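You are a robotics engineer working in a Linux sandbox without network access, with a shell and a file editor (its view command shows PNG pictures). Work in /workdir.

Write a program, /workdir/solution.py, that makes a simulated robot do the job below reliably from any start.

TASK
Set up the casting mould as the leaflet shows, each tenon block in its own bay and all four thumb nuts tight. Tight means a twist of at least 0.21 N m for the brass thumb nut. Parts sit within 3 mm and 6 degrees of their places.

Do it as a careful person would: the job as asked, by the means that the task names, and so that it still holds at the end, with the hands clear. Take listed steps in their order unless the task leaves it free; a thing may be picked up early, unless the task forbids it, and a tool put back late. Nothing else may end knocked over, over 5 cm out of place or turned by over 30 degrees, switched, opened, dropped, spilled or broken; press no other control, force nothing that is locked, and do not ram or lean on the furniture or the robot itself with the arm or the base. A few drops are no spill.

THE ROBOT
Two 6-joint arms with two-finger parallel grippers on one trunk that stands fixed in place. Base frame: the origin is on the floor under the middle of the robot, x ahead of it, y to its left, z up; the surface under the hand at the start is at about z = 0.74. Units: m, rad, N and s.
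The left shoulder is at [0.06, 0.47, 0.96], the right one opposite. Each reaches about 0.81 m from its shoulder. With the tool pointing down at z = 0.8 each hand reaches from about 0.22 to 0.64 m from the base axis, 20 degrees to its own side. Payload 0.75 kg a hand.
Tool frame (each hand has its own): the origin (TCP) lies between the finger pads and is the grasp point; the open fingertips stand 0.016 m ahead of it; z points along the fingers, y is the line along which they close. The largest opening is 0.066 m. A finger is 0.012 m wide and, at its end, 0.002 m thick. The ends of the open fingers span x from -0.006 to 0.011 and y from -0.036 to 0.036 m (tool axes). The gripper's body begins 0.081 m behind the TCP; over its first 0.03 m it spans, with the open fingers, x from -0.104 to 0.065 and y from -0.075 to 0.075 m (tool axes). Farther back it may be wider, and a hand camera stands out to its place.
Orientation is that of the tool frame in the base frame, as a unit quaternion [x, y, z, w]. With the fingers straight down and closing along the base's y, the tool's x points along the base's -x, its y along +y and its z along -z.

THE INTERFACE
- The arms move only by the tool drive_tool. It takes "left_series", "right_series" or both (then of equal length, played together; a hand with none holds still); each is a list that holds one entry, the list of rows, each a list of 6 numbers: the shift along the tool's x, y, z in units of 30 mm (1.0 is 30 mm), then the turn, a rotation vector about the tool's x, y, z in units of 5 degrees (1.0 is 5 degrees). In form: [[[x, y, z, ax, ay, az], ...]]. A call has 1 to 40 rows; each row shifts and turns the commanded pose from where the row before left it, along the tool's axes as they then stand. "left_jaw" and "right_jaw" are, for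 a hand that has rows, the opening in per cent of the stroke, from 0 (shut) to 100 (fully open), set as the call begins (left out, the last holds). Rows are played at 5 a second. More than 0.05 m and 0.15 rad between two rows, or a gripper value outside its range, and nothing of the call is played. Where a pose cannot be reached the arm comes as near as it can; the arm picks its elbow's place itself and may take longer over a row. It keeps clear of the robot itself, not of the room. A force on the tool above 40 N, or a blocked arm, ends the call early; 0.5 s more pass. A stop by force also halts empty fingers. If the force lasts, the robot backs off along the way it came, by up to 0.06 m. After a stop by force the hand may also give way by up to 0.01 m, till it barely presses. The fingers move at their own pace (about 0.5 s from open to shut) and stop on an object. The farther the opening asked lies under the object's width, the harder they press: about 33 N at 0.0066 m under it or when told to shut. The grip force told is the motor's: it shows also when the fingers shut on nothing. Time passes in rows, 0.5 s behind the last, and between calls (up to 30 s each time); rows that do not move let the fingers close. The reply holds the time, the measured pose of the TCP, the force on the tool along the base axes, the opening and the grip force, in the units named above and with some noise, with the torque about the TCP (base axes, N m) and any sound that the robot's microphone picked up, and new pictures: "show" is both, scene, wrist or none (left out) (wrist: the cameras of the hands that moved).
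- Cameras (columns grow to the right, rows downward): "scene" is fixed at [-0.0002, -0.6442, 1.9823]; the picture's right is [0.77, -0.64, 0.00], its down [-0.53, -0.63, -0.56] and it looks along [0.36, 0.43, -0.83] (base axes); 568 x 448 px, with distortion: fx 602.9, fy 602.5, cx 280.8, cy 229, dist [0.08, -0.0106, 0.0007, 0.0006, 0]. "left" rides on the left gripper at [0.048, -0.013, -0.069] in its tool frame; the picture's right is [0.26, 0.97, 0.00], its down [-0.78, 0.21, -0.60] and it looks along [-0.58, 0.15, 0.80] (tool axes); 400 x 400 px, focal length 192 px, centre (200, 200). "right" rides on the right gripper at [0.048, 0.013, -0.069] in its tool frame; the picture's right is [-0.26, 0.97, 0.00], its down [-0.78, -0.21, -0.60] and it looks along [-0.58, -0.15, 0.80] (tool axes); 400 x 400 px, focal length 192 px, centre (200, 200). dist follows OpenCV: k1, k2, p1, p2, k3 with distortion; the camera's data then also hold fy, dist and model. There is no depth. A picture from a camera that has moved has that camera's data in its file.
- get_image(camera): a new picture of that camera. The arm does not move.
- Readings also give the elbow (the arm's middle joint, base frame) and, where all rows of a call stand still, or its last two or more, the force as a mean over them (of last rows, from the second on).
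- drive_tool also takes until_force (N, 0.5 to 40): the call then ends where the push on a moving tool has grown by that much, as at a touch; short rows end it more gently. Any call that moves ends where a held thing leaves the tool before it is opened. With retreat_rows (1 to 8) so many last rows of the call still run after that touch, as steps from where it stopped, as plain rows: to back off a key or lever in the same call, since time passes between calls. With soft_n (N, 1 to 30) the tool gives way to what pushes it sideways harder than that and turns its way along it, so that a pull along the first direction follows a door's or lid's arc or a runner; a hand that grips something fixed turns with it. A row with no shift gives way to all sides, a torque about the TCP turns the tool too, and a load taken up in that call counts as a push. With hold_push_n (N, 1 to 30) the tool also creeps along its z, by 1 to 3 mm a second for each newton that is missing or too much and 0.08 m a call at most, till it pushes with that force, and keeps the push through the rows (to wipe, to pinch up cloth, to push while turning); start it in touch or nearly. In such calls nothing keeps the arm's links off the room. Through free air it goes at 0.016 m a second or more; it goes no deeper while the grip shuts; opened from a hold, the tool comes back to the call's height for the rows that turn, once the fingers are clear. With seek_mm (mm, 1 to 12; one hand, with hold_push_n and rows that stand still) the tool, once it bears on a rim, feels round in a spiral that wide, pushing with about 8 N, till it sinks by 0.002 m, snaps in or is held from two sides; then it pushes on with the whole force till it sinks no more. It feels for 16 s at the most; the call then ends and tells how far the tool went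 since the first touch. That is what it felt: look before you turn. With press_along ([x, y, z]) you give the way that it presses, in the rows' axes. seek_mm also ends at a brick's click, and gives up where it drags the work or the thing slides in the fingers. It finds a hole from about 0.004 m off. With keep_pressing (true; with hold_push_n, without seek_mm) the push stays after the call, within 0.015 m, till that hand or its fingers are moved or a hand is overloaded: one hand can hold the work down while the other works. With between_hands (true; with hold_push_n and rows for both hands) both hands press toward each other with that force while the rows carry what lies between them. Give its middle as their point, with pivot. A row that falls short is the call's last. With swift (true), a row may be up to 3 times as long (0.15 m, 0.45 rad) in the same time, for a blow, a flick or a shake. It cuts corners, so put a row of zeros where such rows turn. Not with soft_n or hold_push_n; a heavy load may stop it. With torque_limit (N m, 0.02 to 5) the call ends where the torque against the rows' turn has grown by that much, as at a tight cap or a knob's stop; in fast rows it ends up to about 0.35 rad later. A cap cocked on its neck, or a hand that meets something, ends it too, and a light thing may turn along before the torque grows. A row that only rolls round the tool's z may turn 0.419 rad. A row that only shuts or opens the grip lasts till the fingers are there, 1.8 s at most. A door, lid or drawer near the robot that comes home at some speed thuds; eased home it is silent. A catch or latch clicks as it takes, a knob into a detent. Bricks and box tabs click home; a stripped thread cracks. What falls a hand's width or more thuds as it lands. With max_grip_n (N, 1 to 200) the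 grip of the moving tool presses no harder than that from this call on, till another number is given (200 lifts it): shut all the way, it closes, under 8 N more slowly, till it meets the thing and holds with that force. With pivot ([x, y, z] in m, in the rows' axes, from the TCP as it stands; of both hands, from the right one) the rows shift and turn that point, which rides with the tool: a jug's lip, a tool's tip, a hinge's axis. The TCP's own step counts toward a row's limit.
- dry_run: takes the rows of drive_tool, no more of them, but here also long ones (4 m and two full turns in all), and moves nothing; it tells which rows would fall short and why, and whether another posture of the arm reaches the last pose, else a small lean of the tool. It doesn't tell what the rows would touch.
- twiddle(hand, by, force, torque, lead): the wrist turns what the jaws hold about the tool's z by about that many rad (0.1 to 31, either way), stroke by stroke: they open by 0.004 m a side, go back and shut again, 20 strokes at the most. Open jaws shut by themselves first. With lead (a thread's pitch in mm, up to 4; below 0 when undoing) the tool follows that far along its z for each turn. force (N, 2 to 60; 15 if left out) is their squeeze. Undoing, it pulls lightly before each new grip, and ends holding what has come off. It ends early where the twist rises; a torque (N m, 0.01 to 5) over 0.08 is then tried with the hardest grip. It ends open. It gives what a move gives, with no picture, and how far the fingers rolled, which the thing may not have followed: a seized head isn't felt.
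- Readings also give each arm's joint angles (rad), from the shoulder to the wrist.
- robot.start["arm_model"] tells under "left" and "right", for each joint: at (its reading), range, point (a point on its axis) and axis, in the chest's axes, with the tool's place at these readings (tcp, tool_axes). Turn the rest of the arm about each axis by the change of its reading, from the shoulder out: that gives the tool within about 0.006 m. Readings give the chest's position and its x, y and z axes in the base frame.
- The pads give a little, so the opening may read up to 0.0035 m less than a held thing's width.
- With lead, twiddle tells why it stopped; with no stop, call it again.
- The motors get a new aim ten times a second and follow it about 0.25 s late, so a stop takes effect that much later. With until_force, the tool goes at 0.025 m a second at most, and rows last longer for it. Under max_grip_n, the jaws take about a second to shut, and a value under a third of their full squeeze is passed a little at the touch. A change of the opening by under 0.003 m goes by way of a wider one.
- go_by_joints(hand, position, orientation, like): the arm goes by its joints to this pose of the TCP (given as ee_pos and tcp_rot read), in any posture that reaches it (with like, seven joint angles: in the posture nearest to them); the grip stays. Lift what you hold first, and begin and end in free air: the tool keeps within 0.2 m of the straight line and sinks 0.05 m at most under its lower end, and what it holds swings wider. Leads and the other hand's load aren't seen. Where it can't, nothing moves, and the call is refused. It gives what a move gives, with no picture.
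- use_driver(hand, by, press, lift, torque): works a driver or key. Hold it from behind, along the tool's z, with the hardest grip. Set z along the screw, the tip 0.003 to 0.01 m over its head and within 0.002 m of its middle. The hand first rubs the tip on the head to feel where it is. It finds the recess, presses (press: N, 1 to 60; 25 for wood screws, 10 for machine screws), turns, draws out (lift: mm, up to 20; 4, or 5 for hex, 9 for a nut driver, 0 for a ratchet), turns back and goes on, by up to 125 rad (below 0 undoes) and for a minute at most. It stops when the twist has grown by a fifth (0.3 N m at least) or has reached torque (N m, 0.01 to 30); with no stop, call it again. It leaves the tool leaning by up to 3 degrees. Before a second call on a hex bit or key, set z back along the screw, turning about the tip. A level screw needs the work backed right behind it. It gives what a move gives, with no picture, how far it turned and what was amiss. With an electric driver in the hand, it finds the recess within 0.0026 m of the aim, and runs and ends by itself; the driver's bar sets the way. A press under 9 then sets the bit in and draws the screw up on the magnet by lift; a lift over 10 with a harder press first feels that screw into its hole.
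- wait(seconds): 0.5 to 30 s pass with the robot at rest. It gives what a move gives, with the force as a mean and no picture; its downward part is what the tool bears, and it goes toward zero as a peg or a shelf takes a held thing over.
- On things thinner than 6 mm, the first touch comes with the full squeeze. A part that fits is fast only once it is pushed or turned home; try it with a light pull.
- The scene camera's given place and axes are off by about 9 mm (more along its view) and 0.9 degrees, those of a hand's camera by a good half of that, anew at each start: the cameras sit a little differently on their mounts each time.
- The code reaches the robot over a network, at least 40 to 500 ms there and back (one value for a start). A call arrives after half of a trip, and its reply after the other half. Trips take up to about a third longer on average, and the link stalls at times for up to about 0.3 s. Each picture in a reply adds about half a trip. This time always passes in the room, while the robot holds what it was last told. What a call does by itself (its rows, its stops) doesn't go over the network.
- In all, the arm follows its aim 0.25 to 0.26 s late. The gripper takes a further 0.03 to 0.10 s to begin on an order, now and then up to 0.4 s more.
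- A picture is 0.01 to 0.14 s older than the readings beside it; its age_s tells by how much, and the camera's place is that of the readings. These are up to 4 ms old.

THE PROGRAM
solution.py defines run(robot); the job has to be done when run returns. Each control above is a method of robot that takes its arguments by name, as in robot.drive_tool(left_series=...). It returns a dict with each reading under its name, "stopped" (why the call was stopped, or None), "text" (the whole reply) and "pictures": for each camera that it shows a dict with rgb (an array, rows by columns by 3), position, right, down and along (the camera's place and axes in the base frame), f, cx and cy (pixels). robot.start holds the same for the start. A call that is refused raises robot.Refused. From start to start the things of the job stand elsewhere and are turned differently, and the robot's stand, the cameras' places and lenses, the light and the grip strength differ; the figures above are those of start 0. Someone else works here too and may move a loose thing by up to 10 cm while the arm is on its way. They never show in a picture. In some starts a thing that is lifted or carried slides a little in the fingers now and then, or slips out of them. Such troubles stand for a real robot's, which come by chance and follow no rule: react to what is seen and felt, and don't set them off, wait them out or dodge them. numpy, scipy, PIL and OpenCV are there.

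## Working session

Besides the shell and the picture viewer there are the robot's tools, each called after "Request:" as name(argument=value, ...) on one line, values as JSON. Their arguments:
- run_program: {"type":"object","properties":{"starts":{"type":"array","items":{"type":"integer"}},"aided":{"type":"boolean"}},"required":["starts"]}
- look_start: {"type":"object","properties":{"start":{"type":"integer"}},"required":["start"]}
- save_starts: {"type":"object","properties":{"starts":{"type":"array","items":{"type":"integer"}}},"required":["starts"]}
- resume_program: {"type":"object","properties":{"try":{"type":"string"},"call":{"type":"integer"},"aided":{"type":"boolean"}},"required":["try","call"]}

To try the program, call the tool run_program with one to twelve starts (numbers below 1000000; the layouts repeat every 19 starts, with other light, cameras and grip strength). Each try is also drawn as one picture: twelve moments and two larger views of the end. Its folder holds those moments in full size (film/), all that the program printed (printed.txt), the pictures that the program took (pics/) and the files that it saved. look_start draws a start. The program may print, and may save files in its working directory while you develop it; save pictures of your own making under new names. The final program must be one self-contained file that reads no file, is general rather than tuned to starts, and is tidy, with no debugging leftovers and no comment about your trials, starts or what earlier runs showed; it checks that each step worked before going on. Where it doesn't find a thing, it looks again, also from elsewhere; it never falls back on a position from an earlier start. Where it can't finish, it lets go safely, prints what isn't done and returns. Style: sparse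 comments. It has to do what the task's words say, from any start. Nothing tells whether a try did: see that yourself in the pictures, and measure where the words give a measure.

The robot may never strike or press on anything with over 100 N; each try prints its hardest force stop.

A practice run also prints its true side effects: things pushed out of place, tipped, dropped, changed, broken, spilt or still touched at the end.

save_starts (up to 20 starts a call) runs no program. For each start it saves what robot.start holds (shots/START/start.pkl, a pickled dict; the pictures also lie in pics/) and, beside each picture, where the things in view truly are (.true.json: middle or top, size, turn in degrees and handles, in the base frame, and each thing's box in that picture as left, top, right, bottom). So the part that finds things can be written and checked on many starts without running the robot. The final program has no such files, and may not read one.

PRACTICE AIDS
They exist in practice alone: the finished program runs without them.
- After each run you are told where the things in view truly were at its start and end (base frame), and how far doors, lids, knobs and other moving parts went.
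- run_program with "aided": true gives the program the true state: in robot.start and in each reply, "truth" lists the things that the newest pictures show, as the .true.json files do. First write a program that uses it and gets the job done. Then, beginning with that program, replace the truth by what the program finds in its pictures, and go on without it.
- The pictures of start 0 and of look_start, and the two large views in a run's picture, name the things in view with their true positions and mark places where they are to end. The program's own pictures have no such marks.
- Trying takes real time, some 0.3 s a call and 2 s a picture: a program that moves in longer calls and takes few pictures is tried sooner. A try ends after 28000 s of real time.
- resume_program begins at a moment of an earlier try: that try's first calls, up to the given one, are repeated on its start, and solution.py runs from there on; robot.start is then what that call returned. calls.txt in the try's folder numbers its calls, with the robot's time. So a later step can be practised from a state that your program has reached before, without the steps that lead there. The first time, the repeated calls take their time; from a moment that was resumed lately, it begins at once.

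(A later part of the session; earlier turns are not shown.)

```bash
cd /workdir && cat src/g_plan.py
```

```text
# ---------------------------------------------------------------- planning

# The wall on the left and the plate that carries the arms, in the base frame.
ROOM = Body(Shape().span((0, 1000), (640, 800), (700, 1400), 'none').span((-200, 196), (-700, 700), (700, 846), 'none'))
HANDS = {}
FOREARM_POINTS = np.array(list(itertools.product((-35, 35), (-35, 35), range(0, 301, 50)))) * MM


def hand_at(T, opening):
    key = int(round(opening))
    if key not in HANDS:
        HANDS[key] = hand_points(key)
    return apply(T, HANDS[key])


def leaning(heading, tilt, roll=0.0):
    return rot_z(heading) @ rot_y(-tilt) @ DOWN @ rot_z(roll)


def room_at(arm, q, opening, scene, most=0.03):
    """Clearance of the hand and its load in a posture."""
    T = arm.tool(q)
    points = np.vstack([hand_at(T, opening), apply(arm.links(q)[1], FOREARM_POINTS)])
    if arm.held:
        points = np.vstack([points, apply(T @ arm.grip, np.vstack([arm.held.kind.rim, arm.held.kind.skin]))])
    return clearance(points, scene + [ROOM], most)


def route(arm, start, end, opening, scene, margin=0.025):
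    """Postures that lead from one to another clear of everything, or None."""
    ends = [room_at(arm, q, opening, scene) for q in (start, end)]
    places = [arm.tool(q)[:3, 3] for q in (start, end)]

    def is_clear(a, b):
        for q in ramp(a, b, 0.018):
            away = [norm(arm.tool(q)[:3, 3] - place) for place in places]
            wanted = min(margin, *(room - 3 * MM + 0.15 * d for room, d in zip(ends, away)))
            if room_at(arm, q, opening, scene, wanted + MM) < wanted:
                return False
        return True

    def drawn_in(q, share):
        return np.r_[q[0], q[1:3] + share * (PARKED[1:3] + [0.2, 0.3] - q[1:3]), q[3:]]

    def raised(q, angle):
        return q - [0, angle, 0, 0, 0, 0]

    middle = (start + end) / 2
    ways = [[]] + [[raised(middle, a)] for a in (0.08, 0.2, 0.35)]
    ways += [[raised(start, a), raised(end, a)] for a in (0.1, 0.2, 0.35)]
    for share, a in itertools.product((0.25, 0.5, 1.0), (0.0, 0.15, 0.4)):
        ways += [[drawn_in(raised(q, a), share) for q in vias] for vias in ([middle], [start, end])]
        ways += [[raised(start, a), drawn_in(start, share), drawn_in(end, share), raised(end, a)]] * (a > 0)
    for vias in ways:
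        stations = [start] + vias + [end]
        if all(is_clear(a, b) for a, b in zip(stations, stations[1:])):
            return stations[1:]
    return None


def in_sight(arm, q, sights, scene):
    """The share of some points that the hand's camera would see from a posture."""
    camera = arm.camera(q)[0]
    local = apply(inv(camera), sights)
    framed = (np.abs(local[:, 0]) < 0.8 * local[:, 2]) & (np.abs(local[:, 1] + 0.4 * local[:, 2]) < 0.48 * local[:, 2])
    return np.mean(framed & (cast(scene, camera[:3, 3], sights - camera[:3, 3])[0] > 1 - 0.012 / local[:, 2]))


def viewpoint(arm, sights, distances, scene, swing=0.0, tilt=10 * DEG, rolls=(0.0,), across=np.zeros(3)):
    """A posture from which the hand's camera sees some points, looking across a direction if it can, or None."""
    target, camera = np.mean(sights, 0), nudged(arm.mount, arm.errors[12:])
    toward = target - arm.base[:3, 3]
    swings, tilts, rolls, distances = np.array(list(itertools.product(
        np.arange(-90, 91, 15) * DEG, np.arange(-30, 61, 10) * DEG, rolls, distances))).T
    R = np.array([leaning(np.arctan2(toward[1], toward[0]) + a, b, c) for a, b, c in zip(swings, tilts, rolls)])
    spots = apply(camera, distances[:, None] * unit(np.array([0, -0.3, 1])))
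    poses = poses_of(target - np.einsum('nij,nj->ni', R, spots), R)
    q = arm.solve(poses)
    cost = strain(q) + 2 * (swings - swing) ** 2 + 2 * (tilts - tilt) ** 2 + 0.3 * rolls ** 2 + 12 * (distances - distances.min())
    cost += 5 * (unit(target - (poses @ camera)[:, :3, 3]) @ across) ** 2
    best = (np.inf, None)
    for k in np.argsort(cost)[:250]:
        if cost[k] >= best[0]:
            break
        if room_at(arm, q[k], 66, scene) > 0.028:
            seen = in_sight(arm, q[k], sights, scene)
            if seen and cost[k] + 5 * (1 - seen) < best[0]:
                best = (cost[k] + 5 * (1 - seen), q[k])
    return best[1]


BULK = hand_points(10)[ConvexHull(hand_points(10)).vertices]
SKEWS = list(itertools.product((0, -7, 7), repeat=2))
STUD_TOPS = np.array([(x, y, STUD_TOP - down) for x, y in STUDS for down in (2, 12, 22)]) * MM
HOVER = 0.045


class Grasps:
    """The ways to hold a kind of part: the tool's poses in the part's frame, the widths in mm, and costs."""

    def __init__(self, kind):
        rows = []
        for axis, along, across in self.pinches(kind):
            long, short = (k for k in range(3) if k != axis)
            closing, step = np.eye(3)[axis], 5 if kind.is_round else 10
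            for sign, angle in itertools.product((1,) if kind.is_round else (1, -1), np.arange(0, 360, step) * DEG):
                ahead = rot(closing * angle) @ np.eye(3)[short]
                R = np.column_stack([np.cross(sign * closing, ahead), sign * closing, ahead])
                for u, w in itertools.product(along, across):
                    point = (u * np.eye(3)[long] + w * np.eye(3)[short]) * MM
                    if kind is NUT or w * ahead[short] <= 0 and (kind not in BLOCKS or u * ahead[long] <= 0):
                        shallow = abs(w) * MM / kind.half[short]
                        cost = 0.35 * (u / (12 if kind in BLOCKS else 30)) ** 2 + 0.5 * shallow ** 2
                        rows.append((pose(point - R @ PINCH, R), 2 * kind.half[axis] / MM, cost))
        self.tools, self.widths, self.costs = (np.array(column) for column in zip(*rows))

    @staticmethod
    def pinches(kind):
        """For each axis that the fingers may close along: where they may pinch, along and across the part (mm)."""
        def both(*values):
            return sorted({sign * value for value in values for sign in (1, -1)})

        if kind in BLOCKS:
            return [(0, both(0, 7), both(0, 7)), (1, both(0, 10), both(0, 7)), (2, both(0, 10), both(0, 7))]
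        return {END_WALL: [(1, both(0, 8, 39, 47, 54), both(8, 15))],
                BAY_WALL: [(1, both(0, 12, 24, 36, 46, 55, 63), both(7, 14))],
                BAR: [(1, both(0, 15, 30, 45, 60), both(0, 1.5, 3))],
                WASHER: [(1, [0], both(0, 1.5, 3))],
                NUT: [(1, [0], [2, 4])]}[kind]


GRASPS = {kind: Grasps(kind) for kind in KINDS}


def spun(kind, T):
    return [T @ pose(R=rot_z(a * DEG)) for a in range(0, 360, 10 if kind.is_round else 360)]


def hand_room(T, opening, scene, most):
    """Clearance of the hand, where the bulk behind the fingers needs four times as much as they do."""
    points = hand_at(np.eye(4), opening)
    near = points[:, 2] > -0.035
    points = apply(T, points)
    room = clearance(points[near], scene, most)
    if room > -3 * MM:
        stud_tops = clearance(apply(PLATE.T, STUD_TOPS), [Body(HAND_BULK, T)], 4 * abs(most) + 4 * MM) - 3 * MM
        bulk = clearance(points[~near], scene, min(stud_tops, 4 * abs(most)))
        room = min(room, bulk, bulk / 4)
    return room


class Site:
    """Poses that a part may have, and what it costs each arm to be there with each grasp."""

    def __init__(self, arms, kind, poses, surcharges, scene, gaps, rise, margin, tools=None, skews=SKEWS[:1], sag=0.0):
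        self.kind, self.scene, self.gaps, self.margin, self.sag, self.known = kind, scene + [ROOM], gaps, margin, sag, {}
        self.widths = GRASPS[kind].widths
        self.tools = GRASPS[kind].tools if tools is None else tools
        twists = np.array([pose(PINCH) @ pose(R=rot(np.array([a, 0, b]) * DEG)) @ pose(-PINCH) for a, b in skews])
        self.poses, self.twists = np.repeat(poses, len(skews), 0), np.tile(twists, (len(poses), 1, 1))
        surcharges = np.add.outer(surcharges * np.ones(len(poses)), 0.15 * norm(skews, axis=1)).ravel()
        self.cost = np.full((len(arms), len(self.poses), len(self.tools)), np.inf, np.float32)
        for k, (where, twist) in enumerate(zip(self.poses, self.twists)):
            T = where @ self.tools @ twist
            bottom = where[2, 3] - kind.depth(where[:3, :3])
            lean = np.arccos(-T[:, 2, 2].clip(-1, 1))
            fine = (lean < 66 * DEG) & ((T[:, 2, :3] @ TIPS.T).min(1) + T[:, 2, 3] > bottom - (tools is not None))
            fine &= (T[:, 2, :3] @ BULK.T).min(1) + T[:, 2, 3] > TABLE_Z
            low, high = T[fine], T[fine] + pose(rise * UP) - np.eye(4)
            for a, arm in enumerate(arms):
                self.cost[a, k, fine] = (np.maximum(strain(arm.solve(low)), strain(arm.solve(high)))
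                                         + 0.6 * lean[fine] ** 2 + surcharges[k])

    def tool(self, k, n):
        return self.poses[k] @ self.tools[n] @ self.twists[k]

    def allows(self, k, n, width=None):
        """The widest opening that leaves the hand room, or 0; then that grasp is struck off."""
        if (k, n) not in self.known:
            T, width, margin = shifted(self.tool(k, n), -self.sag * UP), width or self.widths[n], self.margin
            scene = self.scene + [Body(self.kind.shape, self.poses[k])]
            openings = [min(width + 2 * g, 66) for g in self.gaps] * int(hand_room(T, width, self.scene, margin) >= margin)
            self.known[k, n] = next((o for o in openings if hand_room(T, o, scene, margin) >= margin), 0)
            if not self.known[k, n]:
                self.cost[:, k, n] = np.inf
        return self.known[k, n]

    def best(self, a, n, width=None):
        """The cheapest pose that an arm can serve with a grasp, or None."""
        while np.isfinite(self.cost[a, :, n].min()):
            k = self.cost[a, :, n].argmin()
            if self.allows(k, n, width):
                return k
        return None


def seat_site(arms, seat, scene, margin, tools=None):
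    """The poses in which a part may be let go: in its seat, or far enough in to slide the rest of the way."""
    kind, poses, surcharges = seat.kind, [], []
    ways = {BAY_WALL: [(29, 0), (31, 4), (31, -4), (34, 6), (34, -6), (36, 8), (36, -8)],
            BAR: [(0, 0), (3, 0), (8, 0)], WASHER: [(0, 0), (2, 0), (6, 0)]}
    for drop, tilt in ways.get(kind, [(0, 0), (1.5, 0)]):
        middle = pose(((seat.entry + drop * MM) / 2 - kind.half[2]) * UP)
        T = seat.T @ middle @ pose(R=rot_x(tilt * DEG)) @ inv(middle) @ pose(drop * MM * UP)
        alike = [same for turn in kind.turns for same in spun(kind, T @ turn)]
        poses, surcharges = poses + alike, surcharges + [abs(drop - 29 * (kind is BAY_WALL)) / 12 + abs(tilt) / 8] * len(alike)
    sag = 2.5 * MM * (margin > MM and not kind.is_round)
    return Site(arms, kind, poses, np.array(surcharges), scene, (6, 4, 2.5), 0.03, margin, tools, sag=sag)


def staging_site(arms, kind, scene, margin, tools=None):
    """Free, level places where a part can be put down to be taken anew."""
    rests = [turn[:3, :3] for turn in kind.turns]
    if kind in BLOCKS:
        rests = [rot_x(a * DEG) for a in range(0, 360, 90)]
    elif kind is NUT:
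        rests += [rot_y(np.pi / 2), rot_y(-np.pi / 2)]
    options = [(R, 2.0 * (kind.is_round and abs(R[2, 2]) < 0.5), kind.depth(R)) for R in rests]
    if tools is not None:
        as_held = [leaning(0, tilt * DEG) @ tools[0, :3, :3].T for tilt in (0, 25, 50)]
        options += [(R, 4 + 150 * kind.depth(R), kind.depth(R)) for R in as_held]
        options = [(R, cost, max(depth, margin + MM - (apply(tools[0], TIPS) @ R[2]).min())) for R, cost, depth in options]
    spots = [(x, y) for y in (-40, 40, -120, 120, -200, 200, -290, 290) for x in (-185, -225)]
    spots += [(x, y) for y in (-290, 250) for x in (-50, 40)]
    poses, surcharges, used = [], [], []
    for spot in np.array(spots) * MM:
        level = level_under(np.r_[spot, 0.2], FURNITURE)
        if len(used) > 6 or any(norm(spot - other) < 0.06 for other in used):
            continue
        for yaw, (R, cost, depth) in itertools.product(range(0, 360, 30), options):
            T = pose((*spot, level + depth), rot_z(yaw * DEG) @ R)
            outline = apply(T, kind.rim)
            outline[:, 2] = level + 0.008
            if outline[:, 0].min() > -0.29 and clearance(outline, [body for body in scene if body is not TABLE], 0.02) > (
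                    0.018 if level < -MM else 0.007) and clearance(outline, [b for b in scene if isinstance(b, Part)]) > 0.02:
                poses, surcharges = poses + [T], surcharges + [cost]
        used += [spot] * any(np.allclose(T[:2, 3], spot) for T in poses)
    return Site(arms, kind, np.reshape(poses, (-1, 4, 4)), np.array(surcharges), scene, (8, 5), HOVER, margin, tools)


class Plan:
    """The first leg of a part's way to its seat: who takes it how, and where it is put down if not in its seat."""

    def __init__(self, cost, arm, tool, width, opening, direct=False, stop=None):
        self.cost, self.arm, self.tool, self.width, self.opening = cost, arm, tool, width, opening
        self.direct, self.stop = direct, stop


def direct_plan(arms, source, target, costs):
    total = source.cost.min(1) + 1.5 * target.cost.min(1) + costs
    while np.isfinite(total.min()):
        a, n = np.unravel_index(total.argmin(), total.shape)
        k = source.best(a, n) if target.best(a, n) is not None else None
        cost = source.cost[a, :, n].min() + 1.5 * target.cost[a, :, n].min() + costs[n]
        if k is not None and cost <= total[a, n]:
            return Plan(cost, arms[a], source.tool(k, n), source.widths[n], source.allows(k, n), True)
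        total[a, n] = cost if k is not None else np.inf
    return None


def staged_plan(arms, source, staging, target, costs, stops):
    """The cheapest way to the seat with so many stops on the table."""
    for site in (source, target):
        if all([site.best(a, n) is None for a, n in np.argwhere(np.isfinite(site.cost.min(1)))]):
            return None
    while len(staging.poses):
        holding, resting = [1.5 * target.cost.min(1) + costs], []
        for _ in range(stops):
            resting.append((staging.cost + holding[-1][:, None]).min((0, 2)) + 2.0)
            holding.append((staging.cost + resting[-1][:, None]).min(1) + 0.5 * costs)
        total = source.cost.min(1) + holding.pop()
        if not np.isfinite(total.min()):
            break
        first = a, n = np.unravel_index(total.argmin(), total.shape)
        visits = []
        while resting:
            k = (staging.cost[a, :, n] + resting.pop()).argmin()
            visits.append((k, n))
            a, n = np.unravel_index((staging.cost[:, k] + holding.pop()).argmin(), total.shape)
            visits.append((k, n))
        if all([staging.allows(*visit) for visit in visits]):
            (a, n), k = first, source.best(*first)
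            return Plan(total.min(), arms[a], source.tool(k, n), source.widths[n], source.allows(k, n),
                        stop=staging.poses[visits[0][0]])
    return None


def awkward_plan(arms, part, scene):
    """A shallow or askew hold on a part that no regular grasp reaches, to carry it to a better place."""
    kind, plans = part.kind, []
    arm = min(arms, key=lambda arm: norm(arm.base[:3, 3] - part.T[:3, 3]))
    outward = part.T[:3, 3] - arm.base[:3, 3]
    pad = np.array([(x, 0, z) for x in np.linspace(-2, 7, 5) for z in (15.5, 13, 10, 7)]) * MM

    def hold(x, axis):
        R = rot_z(x[0]) @ rot_x(x[1]) @ leaning(0, x[2], np.pi * (x[6] > 0))
        closing = R[:, 1] @ part.T[:3, :3]
        normal = unit(closing * [1, 1, 0]) if kind.is_round else np.eye(3)[axis]
        T = pose(apply(part.T, x[3:6] - normal * (x[3:6] @ normal)) - R @ PINCH, R)
        skew, width = np.arccos(min(abs(closing @ normal), 1)), 2 * kind.half[axis] / MM
        return T, skew, width, min(width + 9 + 40 * skew, 66)

    def merit(x, axis):
        T, skew, _, opening = hold(x, axis)
        q, inside = arm.solve(T), kind.half - np.abs(apply(inv(part.T) @ T, pad))
        if kind.is_round:
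            inside[:, 0] = 7.5 * MM - norm(kind.half[:2] - inside[:, :2], axis=1)
        bite = inside[:, [0, 2] if kind.is_round else np.arange(3) != axis].min(1).max() / MM
        beyond = np.maximum(q - UPPER, LOWER - q) + 0.015
        flaws = 200 * beyond.clip(0).sum() + 2 * max(3.5 - bite, 0) + 30 * max(skew - 0.45, 0)
        value = 0.3 * min(bite, 6) - 3 * skew - 20 * norm(x[3:6]) - 0.5 * x[2] ** 2 - flaws
        if flaws > 8:
            return value - 8
        return value + min(hand_room(T, opening, scene + [ROOM, part], 2 * MM), hand_room(T, opening - 8, scene, 2 * MM)) / MM

    for axis in [1] if kind.is_round else [k for k in range(3) if kind.half[k] < 0.025 and abs(part.T[2, k]) < 0.7]:
        for _ in range(2):
            x, value = climb(lambda swarm: np.array([merit(x, axis) for x in swarm]),
                             (np.arctan2(outward[1], outward[0]), 0, 0.55, *(0.6 * kind.half * part.T[2, :3]), -0.7),
                             np.array([0.7, 0.2, 0.25, *(0.45 * kind.half), 1]), 300, 8)
            T, _, width, opening = hold(x, axis)
            if value > -2 and np.isfinite(strain(arm.solve(T))):
                plans.append(Plan(20 - value, arm, T, width, opening))
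    return min(plans, key=lambda plan: plan.cost, default=None)


def plan_for(arms, part, seat, scene, quick=False):
    """How to begin bringing a part to its seat, or None. A dear direct way is weighed against ways with stops."""
    kind, costs = part.kind, GRASPS[part.kind].costs
    for margin in (1.4 * MM, 0.6 * MM):
        source = Site(arms, kind, spun(kind, part.T), 0, scene, (9, 6, 4), HOVER, margin, skews=SKEWS)
        target = seat_site(arms, seat, scene, margin)
        plans = [direct_plan(arms, source, target, costs)]
        if quick:
            return plans[0]
        if plans[0] is None or plans[0].cost > 4:
            staging = staging_site(arms, kind, scene, margin)
            for stops in (1, 2, 3):
                if stops == 1 or not any(plans):
                    plans.append(staged_plan(arms, source, staging, target, costs, stops))
        if any(plans):
            return min(filter(None, plans), key=lambda plan: plan.cost)
    return awkward_plan(arms, part, scene)


def meeting(giver, taker, seat, scene):
    """The pose in which a held part is to pass to the other hand, and that hand's grasp in the part's frame."""
    kind, grasps, middle = seat.kind, GRASPS[seat.kind], (giver.base[:3, 3] + taker.base[:3, 3]) / 2
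    poses = np.array([pose(middle + (x, 0, z), rot_z(yaw * DEG) @ rot_y(pitch * DEG) @ rot_x(roll * DEG))
                      for x, z, yaw, pitch, roll in itertools.product(
                          (0.24, 0.29), (-0.12, -0.06), (-30, 0, 30, 150, 180, 210), (0, -25, 25), range(45, 360, 90))])
    q = giver.solve(poses @ inv(giver.grip))
    costs = strain(q) + 10 * poses[:, 2, 3] + 3 * poses[:, 2, 0] ** 2
    roomy = [k for k in np.argsort(costs)[:60] if np.isfinite(costs[k]) and room_at(giver, q[k], 66, scene) > 0.02][:24]
    site = Site([taker], kind, poses[roomy], costs[roomy], scene, (11,), 0, 3 * MM)
    target, staging = seat_site([taker], seat, scene, 1.4 * MM), staging_site([taker], kind, scene, 1.4 * MM)
    hand = [Body(hand_shape(66), inv(giver.grip))]

    def onward():
        return np.minimum(target.cost[0].min(0), 4 + staging.cost[0].min(0, initial=np.inf))

    while roomy:
        before = onward()
        total = site.cost[0] + 3 * grasps.costs + before
        k, n = np.unravel_index(total.argmin(), total.shape)
        if not np.isfinite(total[k, n]):
            break
        standoff = taker.solve(site.tool(k, n) @ pose(-0.06 * UP))
        if min(clearance(hand_at(grasps.tools[n], grasps.widths[n] + extra), hand) for extra in (0, 22)) < 7 * MM:
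            site.cost[0, :, n] = np.inf
        elif strain(standoff) > 1.5 or room_at(taker, standoff, 66, scene + giver.bodies(q[roomy[k]])) < 0.015:
            site.cost[0, k, n] = np.inf
        elif site.allows(k, n):
            if target.best(0, n) is None and len(staging.poses):
                staging.best(0, n)
            if onward()[n] == before[n]:
                return site.poses[k], grasps.tools[n], target.cost[0, :, n].min() < 6
    raise Trouble(f'the {kind.name} cannot be passed to the other hand')


class Stroke:
    """The longest clockwise sweep that an arm can make round a nut, leaning its hand where the nut is far off."""

    STEP = 7.5 * DEG

    def __init__(self, arms, seat, scene):
        self.seat, options, lower = seat, [], seat.place[2, 3] - (NUT_DOWN - 2) * MM
        for arm, lean in itertools.product(arms, np.arange(0, 69, 4) * DEG):
            outward = seat.T[:3, 3] - arm.base[:3, 3]
            attitudes = np.array([leaning(np.arctan2(outward[1], outward[0]) - k * self.STEP, lean) for k in range(-12, 13)])
            tools = self.tools(attitudes)
            q = arm.solve(tools)
            fine = [reached and hand_room(shifted(T, -lower * UP), 44, scene, 3 * MM) > 2 * MM
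                    for reached, T in zip((strain(q) < 1.6) & (q[:, 2] > 0.7), tools)]
            for arc in (list(steps) for clear, steps in itertools.groupby(range(25), fine.__getitem__) if clear):
                options.append((len(arc) - 3 * lean - 2 * strain(q[arc]).mean(), arm, attitudes[arc], 12 - arc[0]))
        if not any(len(option[2]) > 4 for option in options):
            raise Trouble('no hand has room to turn the nut')
        _, self.arm, self.long, outward = max(options, key=lambda option: option[0])
        last = min(max(outward, 5), len(self.long) - 1)
        self.short = self.long[max(last - 5, 0):last + 1]

    def tools(self, attitudes):
        return poses_of(self.seat.T[:3, 3] + 4 * MM * UP - attitudes @ PINCH, attitudes)
```

```bash
cd /workdir && cat tmp/z_log.py; cat tmp/full.py; cat tmp/res.py; cat tmp/ed.py; cat tmp/sn.py; cat tmp/tr.sh
```

```text
import pickle, time as _t, traceback, functools
np.set_printoptions(suppress=True,linewidth=200,precision=2)
class Tap:
    """dev only: logs every call"""
    def __init__(s,r): s.r=r;s.start=r.start;s.Refused=r.Refused;s.log=[];s.tag='';s.time=0
    def __getattr__(s,n):
        def f(**k):
            if s.time>G.get('cap',9e9): raise TimeoutError('cap')
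            o=getattr(s.r,n)(**k);s.time=o.get('time') or s.time
            c=dict(o)
            if o.get('pictures'): c['pictures']={m:{a:b for a,b in p.items() if a!='rgb'} for m,p in o['pictures'].items()}
            s.log.append((n,k,c,s.tag,[(a.aim.copy(),a.errors.copy()) for a in s.__dict__.get('arms',[])]));return o
        return f
    def save(s,**extra): pickle.dump(dict(log=s.log,start=s.start,**extra),open('log.pkl','wb'))
def pack(v): return dict(png=cv2.imencode('.png',v.rgb.astype(np.uint8))[1],T=v.T,focus=v.focus,centre=v.centre,dist=v.dist,q=getattr(v,'q',None),opening=getattr(v,'opening',None),hand=[h.T for h in v.hand],other=getattr(v,'other',None))
TR=[];LOOKS=[];G={}
def note(*a): TR.append('%d t%.0f '%(len(G['R'].log),G['R'].time)+' '.join(str(x) for x in a))
def mm(x,n=1): return (np.asarray(x)*1e3).round(n).tolist()
def gp(A,B): g=gap(A,B);return '%s%s'%(mm(g[:3]),(g[3:]/DEG).round(1).tolist())
def hook(cls,name,before=None,after=None):
    f=getattr(cls,name)
    def g(s,*a,**k):
        if before: before(s,*a,**k)
        r=f(s,*a,**k)
        if after: after(s,r,*a,**k)
        return r
    setattr(cls,name,g)
def _look(job,V,*arms,**kw):
    arm=arms[0];h=arm.held;n=len(LOOKS)
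    for v,a in zip(V,arms):
        v.other=job.other(a).opening;H=[b.held for b in job.arms if b.held]
        LOOKS.append(dict(call=len(G['R'].log),view=pack(v),arm=a.name,leaflet=LEAFLET.T,plate=PLATE.T.copy(),parts=[(KINDS.index(p.kind),p.T,p.seat is not None) for p in job.world.parts],held=(KINDS.index(H[0].kind),H[0].T) if H else None,tool=a.tool(),grip=a.grip))
    dr=[norm(a.tool()[:3,3]-(inv(a.drift)@a.tool())[:3,3]) for a in arms]
    note(' look#%d'%n,'cam',np.round(G['cam'][-len(arms):],2).tolist(),'dr',mm(dr),'pl',mm(PLATE.T[:2,3])+[round(float(yaw_of(PLATE.T)/DEG),1)],*(('held'+G['J'],gp(G.get('grip',arm.grip),arm.grip),'at',mm(h.T[:3,3]),'w%.1f'%arm.opening) if h else ()))
hook(Job,'look',lambda j,a,*b,**kw:G.update(grip=a.grip),_look)
hook(Arm,'place_view',after=lambda s,r,*a:G.setdefault('cam',[]).append(r[1]))
hook(Arm,'miss',after=lambda s,r,*a:G.setdefault('m',[]).append(float(round(r*1e3,1))))
hook(Arm,'land',lambda s,*a,**k:G.update(m=[]),lambda s,r,*a,**k:note(' land',G['m']))
hook(Job,'peck',after=lambda s,r,arm,seat,mouth,k:note('  peck',k%4,gp(mouth,arm.tool()@arm.grip)))
hook(Job,'slide_in',lambda s,arm,seat,*a:note('  sunk',mm(s.sunk(arm,seat))),lambda s,r,arm,seat,*a:r and note('  in',mm(s.sunk(arm,seat))))
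hook(Job,'hang_in',lambda s,arm,seat,*a:note('  sunk',mm(s.sunk(arm,seat))),lambda s,r,arm,seat,g,mouth,*a:note('  in' if r else '  out',mm(s.sunk(arm,seat)),'y',mm(gap(mouth,arm.tool()@arm.grip)[1]),'sway',mm(s.sway[arm])))
hook(Job,'hand_over',lambda s,g,seat:note('HAND OVER',g.name),lambda s,r,g,seat:note(' handed',r,mm(apply(inv(s.other(g).grip),PINCH)),'w%.1f'%s.other(g).opening))
hook(Job,'follow_slots',after=lambda s,r,seat,v:note('  slots',mm(seat.T[:2,3]),'%.2f'%(yaw_of(seat.T)/DEG-90),[gp(e.T,e.part.T) for e in s.steps[1]]))
hook(Job,'check_seat',after=lambda s,r,seat,*a:(seat.part and (G.get('insp') or seat.kind is END_WALL and any(b.part for b in s.steps[2]))) or note(' SEATED' if seat.part else ' NOT SEATED',seat,G.pop('J',''),'' if seat.part else gp(seat.T,seat.kind.nearest(a[0].T,seat.T))+' fit%.2f'%a[0].fit))
hook(Job,'search',lambda s,k,*a:note('search',k.name),lambda s,r,k,*a:note(' searched',[(mm(p.T[:3,3],0),round(tilt_of(p.T)/DEG),round(p.fit,2)) for p in s.world.loose(k)]))
hook(World,'judge',after=lambda s,r,p,v,f,T:G.update(J='%s%s'%(np.round(f,2).tolist(),r.round(2).tolist())))
hook(Job,'recover',lambda s:note('recover'))
hook(Job,'watch',after=lambda s,r,arm,sights,*p:note(' watch',len(r),mm(r[-1].camera(r[-1].q)[0][:3,3],0)))
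hook(Job,'fill',lambda s,seat:snap(s,str(seat)))
def _choose(j,r,seat):
    p,part=r;note('plan',part.kind.name,mm(part.T[:3,3],0),'tilt%.0f'%(tilt_of(part.T)/DEG),p.arm.name,'c%.1f'%p.cost,'lean%.0f'%np.degrees(np.arccos(min(1,-p.tool[2,2]))),mm(apply(inv(part.T)@p.tool,PINCH),0),'direct' if p.direct else 'stop')
hook(Job,'choose',after=_choose)
hook(World,'confirm',lambda s,p,v:G.update(T=p.T),lambda s,r,p,v:note(' confirm',r,'fit%.2f'%p.fit,gp(G['T'],p.kind.nearest(p.T,G['T']))))
hook(Job,'take',after=lambda s,r,plan,part:note(' taken',gp(inv(plan.tool)@G['pT'],plan.arm.grip)),before=lambda s,plan,part:G.update(pT=part.T))
hook(Job,'insert',lambda s,arm,seat:note('insert',seat))
hook(Job,'put_down',lambda s,*a:note('put down'))
_T0=Trouble.__init__
def _tr(s,*a): _T0(s,*a);note('TROUBLE',*[str(x).replace('stopped: stopped','stopped').replace('the force on the tool passed its limit at','FORCE')[:80] for x in a])
Trouble.__init__=_tr
SNAPS={};RESUME=None
def pk(p): return dict(kind=KINDS.index(p.kind),**{k:v for k,v in p.__dict__.items() if k not in('kind','shape','views','seat')})
def snap(job,name=''):
    seats=[s for st in job.steps for s in st];P=job.world.parts
    SNAPS[len(G['R'].log)]=pickle.dumps(dict(name=name,plate=PLATE.T.copy(),leaflet=LEAFLET.T,room=ROOM.T,parts=[pk(p) for p in P],seats=[({k:v for k,v in s.__dict__.items() if k not in('kind','part')},P.index(s.part) if s.part in P else None) for s in seats],
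        arms=[{**{k:v for k,v in a.__dict__.items() if k not in('robot','held','reply','other','view')},'held':a.held and pk(a.held)} for a in job.arms],start={k:v for k,v in G['R'].start.items() if k!='pictures'},cams={n:{**p,'rgb':np.zeros((2,2,3),np.uint8)} for n,p in G['R'].start['pictures'].items()}))
    note('SNAP',name)
def up(d):
    p=Part(KINDS[d['kind']],d['T']);p.__dict__.update({k:v for k,v in d.items() if k!='kind'});return p
def unsnap(job,S):
    PLATE.T[:]=S.get('plate',np.eye(4));LEAFLET.T,ROOM.T=S['leaflet'],S['room'];job.world.parts=P=[up(d) for d in S['parts']]
    for s,(d,k) in zip([s for st in job.steps for s in st],S['seats']):
        s.__dict__.update({a:b for a,b in d.items() if a not in('entry',) and (k is not None or s.kind is not NUT)})
        if k is not None: s.part=P[k];P[k].seat=s
    for a,d in zip(job.arms,S['arms']): a.__dict__.update(d);a.held=d['held'] and up(d['held'])
def session(robot,body):
    R=Tap(robot);G['R']=R
    if RESUME:
        S=pickle.loads(RESUME);R.start={**S['start'],'pictures':S['cams']}
    job=Job(R);R.arms=job.arms;t=_t.process_time()
    if RESUME: unsnap(job,S)
    import builtins;globals()['print']=lambda *a:None if 'mm on the plate:' in str(a[0]) else note('PRINT',*a)
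    try: body(job)
    except Exception as e: note(traceback.format_exc()[-900:]);builtins.print('EXC',repr(e))
    builtins.print('seated',sum(s.part is not None for st in job.steps for s in st),'stages',[s.stage for s in job.steps[-1]],'troubles',sum('TROUBLE' in l for l in TR),'cpu %.0f'%(_t.process_time()-t))
    R.save(looks=LOOKS,views=[pack(v) for v in G.get('V',[])]);open('trace.txt','w').write('\n'.join(TR)+'\n');pickle.dump(SNAPS,open('snaps.pkl','wb'))
hook(Job,'survey',after=lambda j,V:(G.update(V=V),note('survey',[len(a.fixes) for a in j.arms],[len(j.world.loose(k)) for k in KINDS])))

def _tw(a,r):
    x=a.reply;n=a.name;G['tw']='tw%.2f Mz%.2f F%s w%.1f g%.0f'%(r,x[n+'_torque'][2],np.round(x[n+'_wrist_force']).astype(int).tolist(),a.opening,x[n+'_grip_force']);G['tp']=apply(a.tool(),PINCH)
    G['tw']+=' '.join(l for l in x['text'].split('\n') if not l.startswith(('left','right','time','chest')))
hook(Arm,'twist',after=_tw)
def _turn(j,r,st,att,jaw):
    spot=st.seat.T[:3,3]+4*MM*UP;note('  turn',len(att)-1,jaw,G['tw'],'end',mm(G['tp']-spot),'back',mm(apply(st.arm.tool(),PINCH)-spot))
hook(Job,'turn',after=_turn)
hook(Job,'gauge',after=lambda j,r,a,s:note('  gap',mm(r,2),mm(s.part.T[:2,3]-s.T[:2,3])))
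hook(Stroke,'__init__',after=lambda s,r,*a:note('NUT',s.arm.name[0].upper(),'/%.0f'%np.degrees(np.arccos(min(1,-s.long[0][2,2]))),'arc%.0f'%((len(s.long)-1)*7.5)))
hook(Job,'run_down',lambda s,seat:snap(s,'run '+str(seat)))
hook(Job,'tighten',lambda s,seat:snap(s,'tighten '+str(seat)),lambda s,r,seat:note('NUT twist %.2f'%seat.twist))
hook(Job,'inspect',lambda s:G.update(insp=1),lambda s,r:G.update(insp=0))
G['cap']=3500
def body(job):
    if not RESUME: job.survey()
    job.assemble(10)
    snap(job,'end')
    job.withdraw(); job.report()
def run(robot): session(robot,body)
import pickle,sys,base64,zlib
S=pickle.load(open(f'/workdir/runs/{sys.argv[1]}/snaps.pkl','rb'))
open('/workdir/tmp/r.py','w').write('import base64,zlib\nRESUME=zlib.decompress(base64.b64decode(%r))\n'%base64.b64encode(zlib.compress(S[int(sys.argv[2])])))
import os
def P(f): return f if os.path.exists(f) else '/workdir/src/%s.py'%f
def sub(f,a,b):
    f=P(f);s=open(f).read();assert s.count(a)==1,(f,a,s.count(a));open(f,'w').write(s.replace(a,b))
def cut(f,a,z,b):
    f=P(f);s=open(f).read();assert s.count(a)==1,(f,a,s.count(a));i=s.index(a);j=s.index(z,i+1) if z else len(s);open(f,'w').write(s[:i]+b+s[j:])
import sys;sys.path.insert(0,'/workdir/tmp')
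from rp import *
def restore_job(run,call=None):
    S=pickle.load(open(f'/workdir/runs/{run}/snaps.pkl','rb'));S=pickle.loads(S[call or max(S)])
    class R: start={**S['start'],'pictures':S['cams']}
    job=Job(R);PLATE.T[:]=S.get('plate',np.eye(4));LEAFLET.T,ROOM.T=S['leaflet'],S['room']
    def up(d):
        p=Part(KINDS[d['kind']],d['T']);p.__dict__.update({k:v for k,v in d.items() if k!='kind'});return p
    job.world.parts=P=[up(d) for d in S['parts']]
    for s,(d,k) in zip(job.seats,S['seats']):
        if k is not None: s.place=d['place'];s.part=P[k];P[k].seat=s
    for a,d in zip(job.arms,S['arms']): a.__dict__.update(d);a.held=d['held'] and up(d['held'])
    return job
#!/bin/bash
# tr.sh run from to
awk -v a=$2 -v b=$3 '$1+0>=a && $1+0<=b' /workdir/runs/$1/trace.txt | sed 's/, /,/g; s/ t[0-9]* / /; s/\.0,/,/g; s/\.0\]/]/g' | cut -c1-${4:-190}
```

```bash
cd /workdir && cat src/d_parts.py; cat src/a_base.py
```

```text
# ---------------------------------------------------------------- the mould and its parts
# The working frame has its origin on the tray under the middle of the base plate as it first lies, with its axes.

TABLE_Z, TRAY_HEIGHT = -12 * MM, 0.752
PLATE_TOP, RECESS_FLOOR, WALL_TOP, STUD_TOP = 22, 17, 64, 100
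# Heights of a nut's middle where it rests on the start of the thread, and where it bears on its washer.
NUT_START, NUT_DOWN = 100.3, 92.6
STUDS = [(x, y) for x in (96, -96) for y in (42, -42)]
SLOTS = (69, 23, -23, -69)
RACK_Y, BAY_RACK, END_RACK, BAR_RACK = 255, (-98, -53, -8, 37), (86, 133), (-149, -205)
LEAFLET_LEAN = rot_y(30 * DEG)


def furniture():
    plate = Shape().span((-112, 112), (-108, 108), (0, PLATE_TOP), 'plate')
    for y in (-83, 83):
        plate.recess((0, y), PLATE_TOP, (167.2, 17.2))
    for x in (-46, 0, 46):
        plate.recess((x, 47), PLATE_TOP, (34, 47))
    studs = [Shape().cylinder(xy, (PLATE_TOP, PLATE_TOP + 4), 15.5, 'steel', 0.4)
             .cylinder(xy, (PLATE_TOP, 76), 7.4, 'shank', 1, (0, 1))
             .cylinder(xy, (76, STUD_TOP - 0.5), 7.4, 'steel', 1, (0, 1)) for xy in STUDS]
    tray = Shape().span((-125, 165.3), (-380, 380), (-12, 0), 'tray')
    tray.span((156.7, 165.3), (-380, 380), (0, 20.2), 'tray')
    clips, rails = Shape(), Shape()
    for x, thickness in [(x, 10) for x in BAY_RACK] + [(x, 16) for x in END_RACK]:
        for side, along in itertools.product((-1, 1), (-55, 55)):
            clips.box((x + side * (thickness / 2 + 3.5), RACK_Y + along, 5), (5, 16, 10), 'tray', 0)
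    for x in (-45, 75):
        rails.span((x - 6, x + 6), (-222, -132), (0, 10), 'tray', 0)
    leaflet = Shape().box(LEAFLET_LEAN @ [1, 0, 149], (2, 421, 298), 'paper', 1, LEAFLET_LEAN)
    leaflet.box(LEAFLET_LEAN @ [22, 0, 160], (40, 410, 240), 'paper', 0, LEAFLET_LEAN)
    leaflet.span((5, 190), (-210, 210), (-5, -1), 'paper', 0)
    table = Shape().span((-420, 400), (-740, 600), (-60, -12), 'table', 0)
    mould = np.eye(4)
    return [Body(shape) for shape in (table, tray, leaflet, clips, rails)] + [Body(shape, mould) for shape in [plate] + studs]


FURNITURE = furniture()
TABLE, TRAY, LEAFLET, CLIPS, RAILS, PLATE, *STUD_BODIES = FURNITURE
LEAFLET.T = pose((0.2, 0, -7 * MM))
LANDMARKS = [TRAY, PLATE] + STUD_BODIES


class Kind:
    """A sort of part. Its x is the long side and its z points up in the mould; sizes are in mm.

    `turns` leave it looking the same, `rests` are the other ways in which it can lie, and a round part has a
    `profile` of radius and height, from the top down."""

    def __init__(self, name, count, hue, size, shape, turns, rests, profile=None):
        self.name, self.count, self.hue, self.shape, self.is_round = name, count, hue, shape, profile is not None
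        self.half = np.array(size) * MM / 2
        self.quarter = np.sort(self.half)[1:].prod()
        self.turns, self.rests = [pose(R=R) for R in turns], [np.eye(3)] + rests
        if self.is_round:
            profile = np.array(profile) * MM
            self.skin, self.normals, self.areas = self.round_skin(profile)
            self.rim = np.array([(r * np.cos(a), r * np.sin(a), z) for a in np.arange(0, 360, 15) * DEG for r, z in profile])
        else:
            self.skin, self.normals, self.areas = self.box_skin()
            self.rim = self.half * np.vstack([np.linspace(CORNERS[i], CORNERS[j], 3 + 20 * (i ^ j == 4))
                                              for i, j in BOX_EDGES])

    def box_skin(self):
        counts = np.round(self.half / (3 * MM)).astype(int).clip(3, 14)
        ticks = [(np.arange(n) + 0.5) / n * 2 - 1 for n in counts]
        rows = []
        for axis, side in itertools.product(range(3), (-1, 1)):
            grid = list(itertools.product(*[[side] if k == axis else ticks[k] for k in range(3)]))
            area = 4 * self.half.prod() / self.half[axis] / len(grid)
            rows += [(self.half * g, side * np.eye(3)[axis], area) for g in grid]
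        return [np.array(column) for column in zip(*rows)]

    @staticmethod
    def round_skin(profile):
        line, rows = np.vstack([(0, profile[0, 1]), profile, (0, profile[-1, 1])]), []
        for start, step in zip(line, np.diff(line, axis=0)):
            for share, a in itertools.product((0.3, 0.8) if step[0] > 0 else (0.22, 0.72), np.arange(16) * np.pi / 8):
                (r, z), out, (dr, dz) = start + share * step, np.array([np.cos(a), np.sin(a), 0]), unit(step)
                rows.append((r * out + z * UP, dr * UP - dz * out, np.pi * r * norm(step) / 16))
        return [np.array(column) for column in zip(*rows)]

    def upright(self, T):
        """The equivalent pose whose z points most nearly up."""
        return max((T @ turn for turn in self.turns), key=lambda U: U[2, 2] + 1e-6 * np.trace(U[:3, :3].T @ T[:3, :3]))

    def nearest(self, T, to):
        """The equivalent pose that is turned least from another."""
        T = max((T @ turn for turn in self.turns), key=lambda U: (U[:3, :3] * to[:3, :3]).sum(0)[2 * self.is_round:].sum())
        if self.is_round:
            between = T[:3, :3].T @ to[:3, :3]
            T = T @ pose(R=rot_z(np.arctan2(between[1, 0] - between[0, 1], between[0, 0] + between[1, 1])))
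        return T

    def depth(self, R):
        """How far the part reaches below its middle."""
        return -(R[..., 2, :] @ self.rim.T).min(-1)


def kinds():
    flips, side = [np.eye(3), rot_x(np.pi), rot_y(np.pi), rot_z(np.pi)], rot_x(np.pi / 2)
    blocks = [Kind(f'{colour} tenon block', 1, colour, (45, 32, 32), Shape(3.4).box((0, 0, 0), (43.8, 30.8, 30.8), colour),
                   flips, [rot_y(np.pi / 2)]) for colour in ('red', 'green', 'blue')]
    end = Shape().span((-83, 83), (-8, 1.6), (-23, 23), 'yellow')
    cuts = [83] + [x + side * 5.5 for x in SLOTS for side in (1, -1)] + [-83]
    for ends in zip(cuts[::2], cuts[1::2]):
        end.span(ends, (1.6, 8), (-23, 23), 'yellow')
    bar = Shape().box((0, 0, 0), (220, 24, 12), 'alu').hole((96, 0), (-6, 6), 8.8).hole((-96, 0), (-6, 6), 8.8)
    washer = Shape().cylinder((0, 0), (-4.5, 4.5), 22, 'red').hole((0, 0), (-4.5, 4.5), 9)
    nut = Shape().cylinder((0, 0), (-2, 8), 30, 'brass').cylinder((0, 0), (-8, -2), 15, 'brass').hole((0, 0), (-8, 8), 8.5)
    return blocks + [
        Kind('end wall', 2, 'gold', (166, 16, 46), end, flips[::2], [side, side.T]),
        Kind('bay wall', 4, 'pale', (161, 10, 42), Shape().box((0, 0, 0), (161, 10, 42), 'white'), flips, [side]),
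        Kind('clamp bar', 2, 'pale', (220, 24, 12), bar, flips, [side]),
        Kind('washer', 4, 'red', (22, 22, 9), washer, flips[:2], [side], [(11, 4.5), (11, -4.5)]),
        Kind('thumb nut', 4, 'gold', (30, 30, 16), nut, flips[:1], [side, flips[1], rot_x(39 * DEG)],
             [(15, 8), (15, -2), (7.5, -8)])]


KINDS = kinds()
*BLOCKS, END_WALL, BAY_WALL, BAR, WASHER, NUT = KINDS


class Part(Body):
    def __init__(self, kind, T):
        super().__init__(kind.shape, T)
        self.kind, self.views, self.fit, self.racked, self.seat = kind, [], 0.0, False, None


def placed(x, y, z, yaw=0):
    return pose(np.array([x, y, z]) * MM, rot_z(yaw * DEG))


class Seat:
    """A part's place in the mould. `entry` is how far above it the part first meets its hole, slot or stud."""

    def __init__(self, kind, place, entry):
        self.kind, self.home, self.entry, self.part = kind, place, entry * MM, None
        self.clear()

    def clear(self):
        """`stage` counts what was done to a nut: run down, tightened, and found tight after the others."""
        if self.part:
            self.part.seat = None
        self.place, self.part, self.stage = self.home.copy(), None, 0

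    @property
    def T(self):
        return PLATE.T @ self.place

    def __str__(self):
        return '{} at ({:.0f}, {:.0f}) mm on the plate'.format(self.kind.name, *self.home[:2, 3] / MM)


def leaflet_steps():
    sunk = PLATE_TOP - RECESS_FLOOR
    return [
        [Seat(kind, placed(x, 47, RECESS_FLOOR + 16, 90), sunk) for kind, x in zip(BLOCKS[::-1], (46, 0, -46))],
        [Seat(END_WALL, placed(0, y, RECESS_FLOOR + 23, yaw), sunk) for y, yaw in ((-83, 0), (83, 180))],
        [Seat(BAY_WALL, placed(x, 0, PLATE_TOP + 21, 90), RECESS_FLOOR + 46 - PLATE_TOP) for x in SLOTS],
        [Seat(BAR, placed(0, y, WALL_TOP + 6), STUD_TOP - WALL_TOP) for y in (42, -42)],
        [Seat(WASHER, placed(x, y, WALL_TOP + 16.5), STUD_TOP - WALL_TOP - 12) for x, y in STUDS],
        [Seat(NUT, placed(x, y, NUT_START), STUD_TOP + 8 - NUT_START) for x, y in STUDS]]


RACKED = ([(BAY_WALL, placed(x, RACK_Y, 21, 90)) for x in BAY_RACK]
          + [(END_WALL, placed(x, RACK_Y, 23, 90)) for x in END_RACK]
          + [(BAR, placed(15, y, 16)) for y in BAR_RACK])


# The hand behind its fingers: rail, camera, camera housing and wrist, each with its spans in x, y, z and a pitch (mm).
HAND_BOXES = (((-20, 25), (-76, 76), (-111, -81), 11), ((25, 66), (-24, 24), (-91, -69), 7),
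              ((-106, -20), (-30, 30), (-150, -94), 17), ((-55, 36), (-36, 36), (-240, -111), 24))
HAND_BULK = Shape()
for *spans, _ in HAND_BOXES:
    HAND_BULK.span(*spans, 'black', 0)
LINK = Shape().span((-50, 50), (-50, 50), (-40, 340), 'black', 0)


def finger_sections(opening):
    """Cross-sections of the finger on the +y side, from its tip back: z, half width, inner y, outer y (mm)."""
    return np.array([(16, 4.8, 0, 2), (-26, 16, 2, 21), (-48, 28, 4, 26), (-81, 22, 6, 26)]) + [0, 0, opening / 2, opening / 2]


def hand_points(opening):
    """Points all over the hand, in the tool frame, for an opening in mm."""
    sections, points = finger_sections(opening), []
    for z in np.r_[16:-10:-2.5, -10:-82:-6]:
        half, inner, outer = (np.interp(-z, -sections[:, 0], column) for column in sections.T[1:])
        across = np.linspace(-half, half, 5)
        ring = [(x, y) for x in across for y in (inner, outer)] + [(x, (inner + outer) / 2) for x in (-half, half)]
        points += [(2.5 + x, side * y, z) for x, y in ring for side in (-1, 1)]
    for x, y, z, pitch in HAND_BOXES:
        ticks = [np.linspace(*ends, int((ends[1] - ends[0]) / pitch) + 2) for ends in (x, y, z)]
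        points += [p for p in itertools.product(*ticks) if p[0] in x or p[1] in y or p[2] in z]
    return np.array(points) * MM


def fingers(opening):
    """The fingers as they hide things from the hand's camera."""
    shape, sections = Shape(), finger_sections(opening)
    for side, k in itertools.product((-1, 1), range(3)):
        shape.hull([(2.5 + x, side * y, z) for z, half, inner, outer in sections[k:k + 2]
                    for x in (-half, half) for y in (inner - 0.3, outer)], 'black')
    return shape


def hand_shape(opening):
    """The whole hand, with some room to spare round its bulk."""
    shape = fingers(opening)
    for *spans, _ in HAND_BOXES:
        shape.span(*(np.array(spans) + [-6, 6]), 'black', 0)
    return shape


"""Set up the casting mould: tenon blocks, end walls, bay walls, clamp bars, washers and thumb nuts."""
import collections
import contextlib
import itertools

import cv2
import numpy as np
from scipy.linalg import block_diag
from scipy.spatial import ConvexHull
from scipy.spatial.transform import Rotation

MM = 1e-3
DEG = np.pi / 180
UP = np.array([0.0, 0.0, 1.0])
norm = np.linalg.norm
RANDOM = np.random.default_rng(0)


# ---------------------------------------------------------------- poses

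def rot_x(a):
    c, s = np.cos(a), np.sin(a)
    return np.array([[1, 0, 0], [0, c, -s], [0, s, c]])


def rot_y(a):
    c, s = np.cos(a), np.sin(a)
    return np.array([[c, 0, s], [0, 1, 0], [-s, 0, c]])


def rot_z(a):
    c, s = np.cos(a), np.sin(a)
    return np.array([[c, -s, 0], [s, c, 0], [0, 0, 1]])


def rot(vector):
    return cv2.Rodrigues(np.array(vector, float))[0]


def rotvec(R):
    return Rotation.from_matrix(R).as_rotvec()


def pose(p=(0, 0, 0), R=None):
    T = np.eye(4)
    T[:3, 3] = p
    if R is not None:
        T[:3, :3] = R
    return T


def inv(T):
    return pose(-T[:3, :3].T @ T[:3, 3], T[:3, :3].T)


def apply(T, points):
    return np.asarray(points) @ T[:3, :3].T + T[:3, 3]


def nudged(T, d):
    """T shifted by d[:3] and turned about its own origin by d[3:], both along the outer axes."""
    return pose(T[:3, 3] + d[:3], rot(d[3:]) @ T[:3, :3])


def shifted(T, d):
    return pose(T[:3, 3] + d, T[:3, :3])


def gap(A, B):
    """The nudge that takes A to B."""
    return np.r_[B[:3, 3] - A[:3, 3], rotvec(B[:3, :3] @ A[:3, :3].T)]


def unit(v):
    return v / np.maximum(norm(v, axis=-1, keepdims=True), 1e-12)


def yaw_of(T):
    return np.arctan2(T[1, 0], T[0, 0])


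def tilt_of(T):
    return np.arccos(np.clip(T[2, 2], -1, 1))


def wrap(a, period=2 * np.pi):
    return (a + period / 2) % period - period / 2


def spread(shift, turn):
    """Covariance of a nudge from its standard deviations in mm and degrees."""
    return np.diag(np.r_[np.broadcast_to(shift, 3) * MM, np.broadcast_to(turn, 3) * DEG] ** 2)
```

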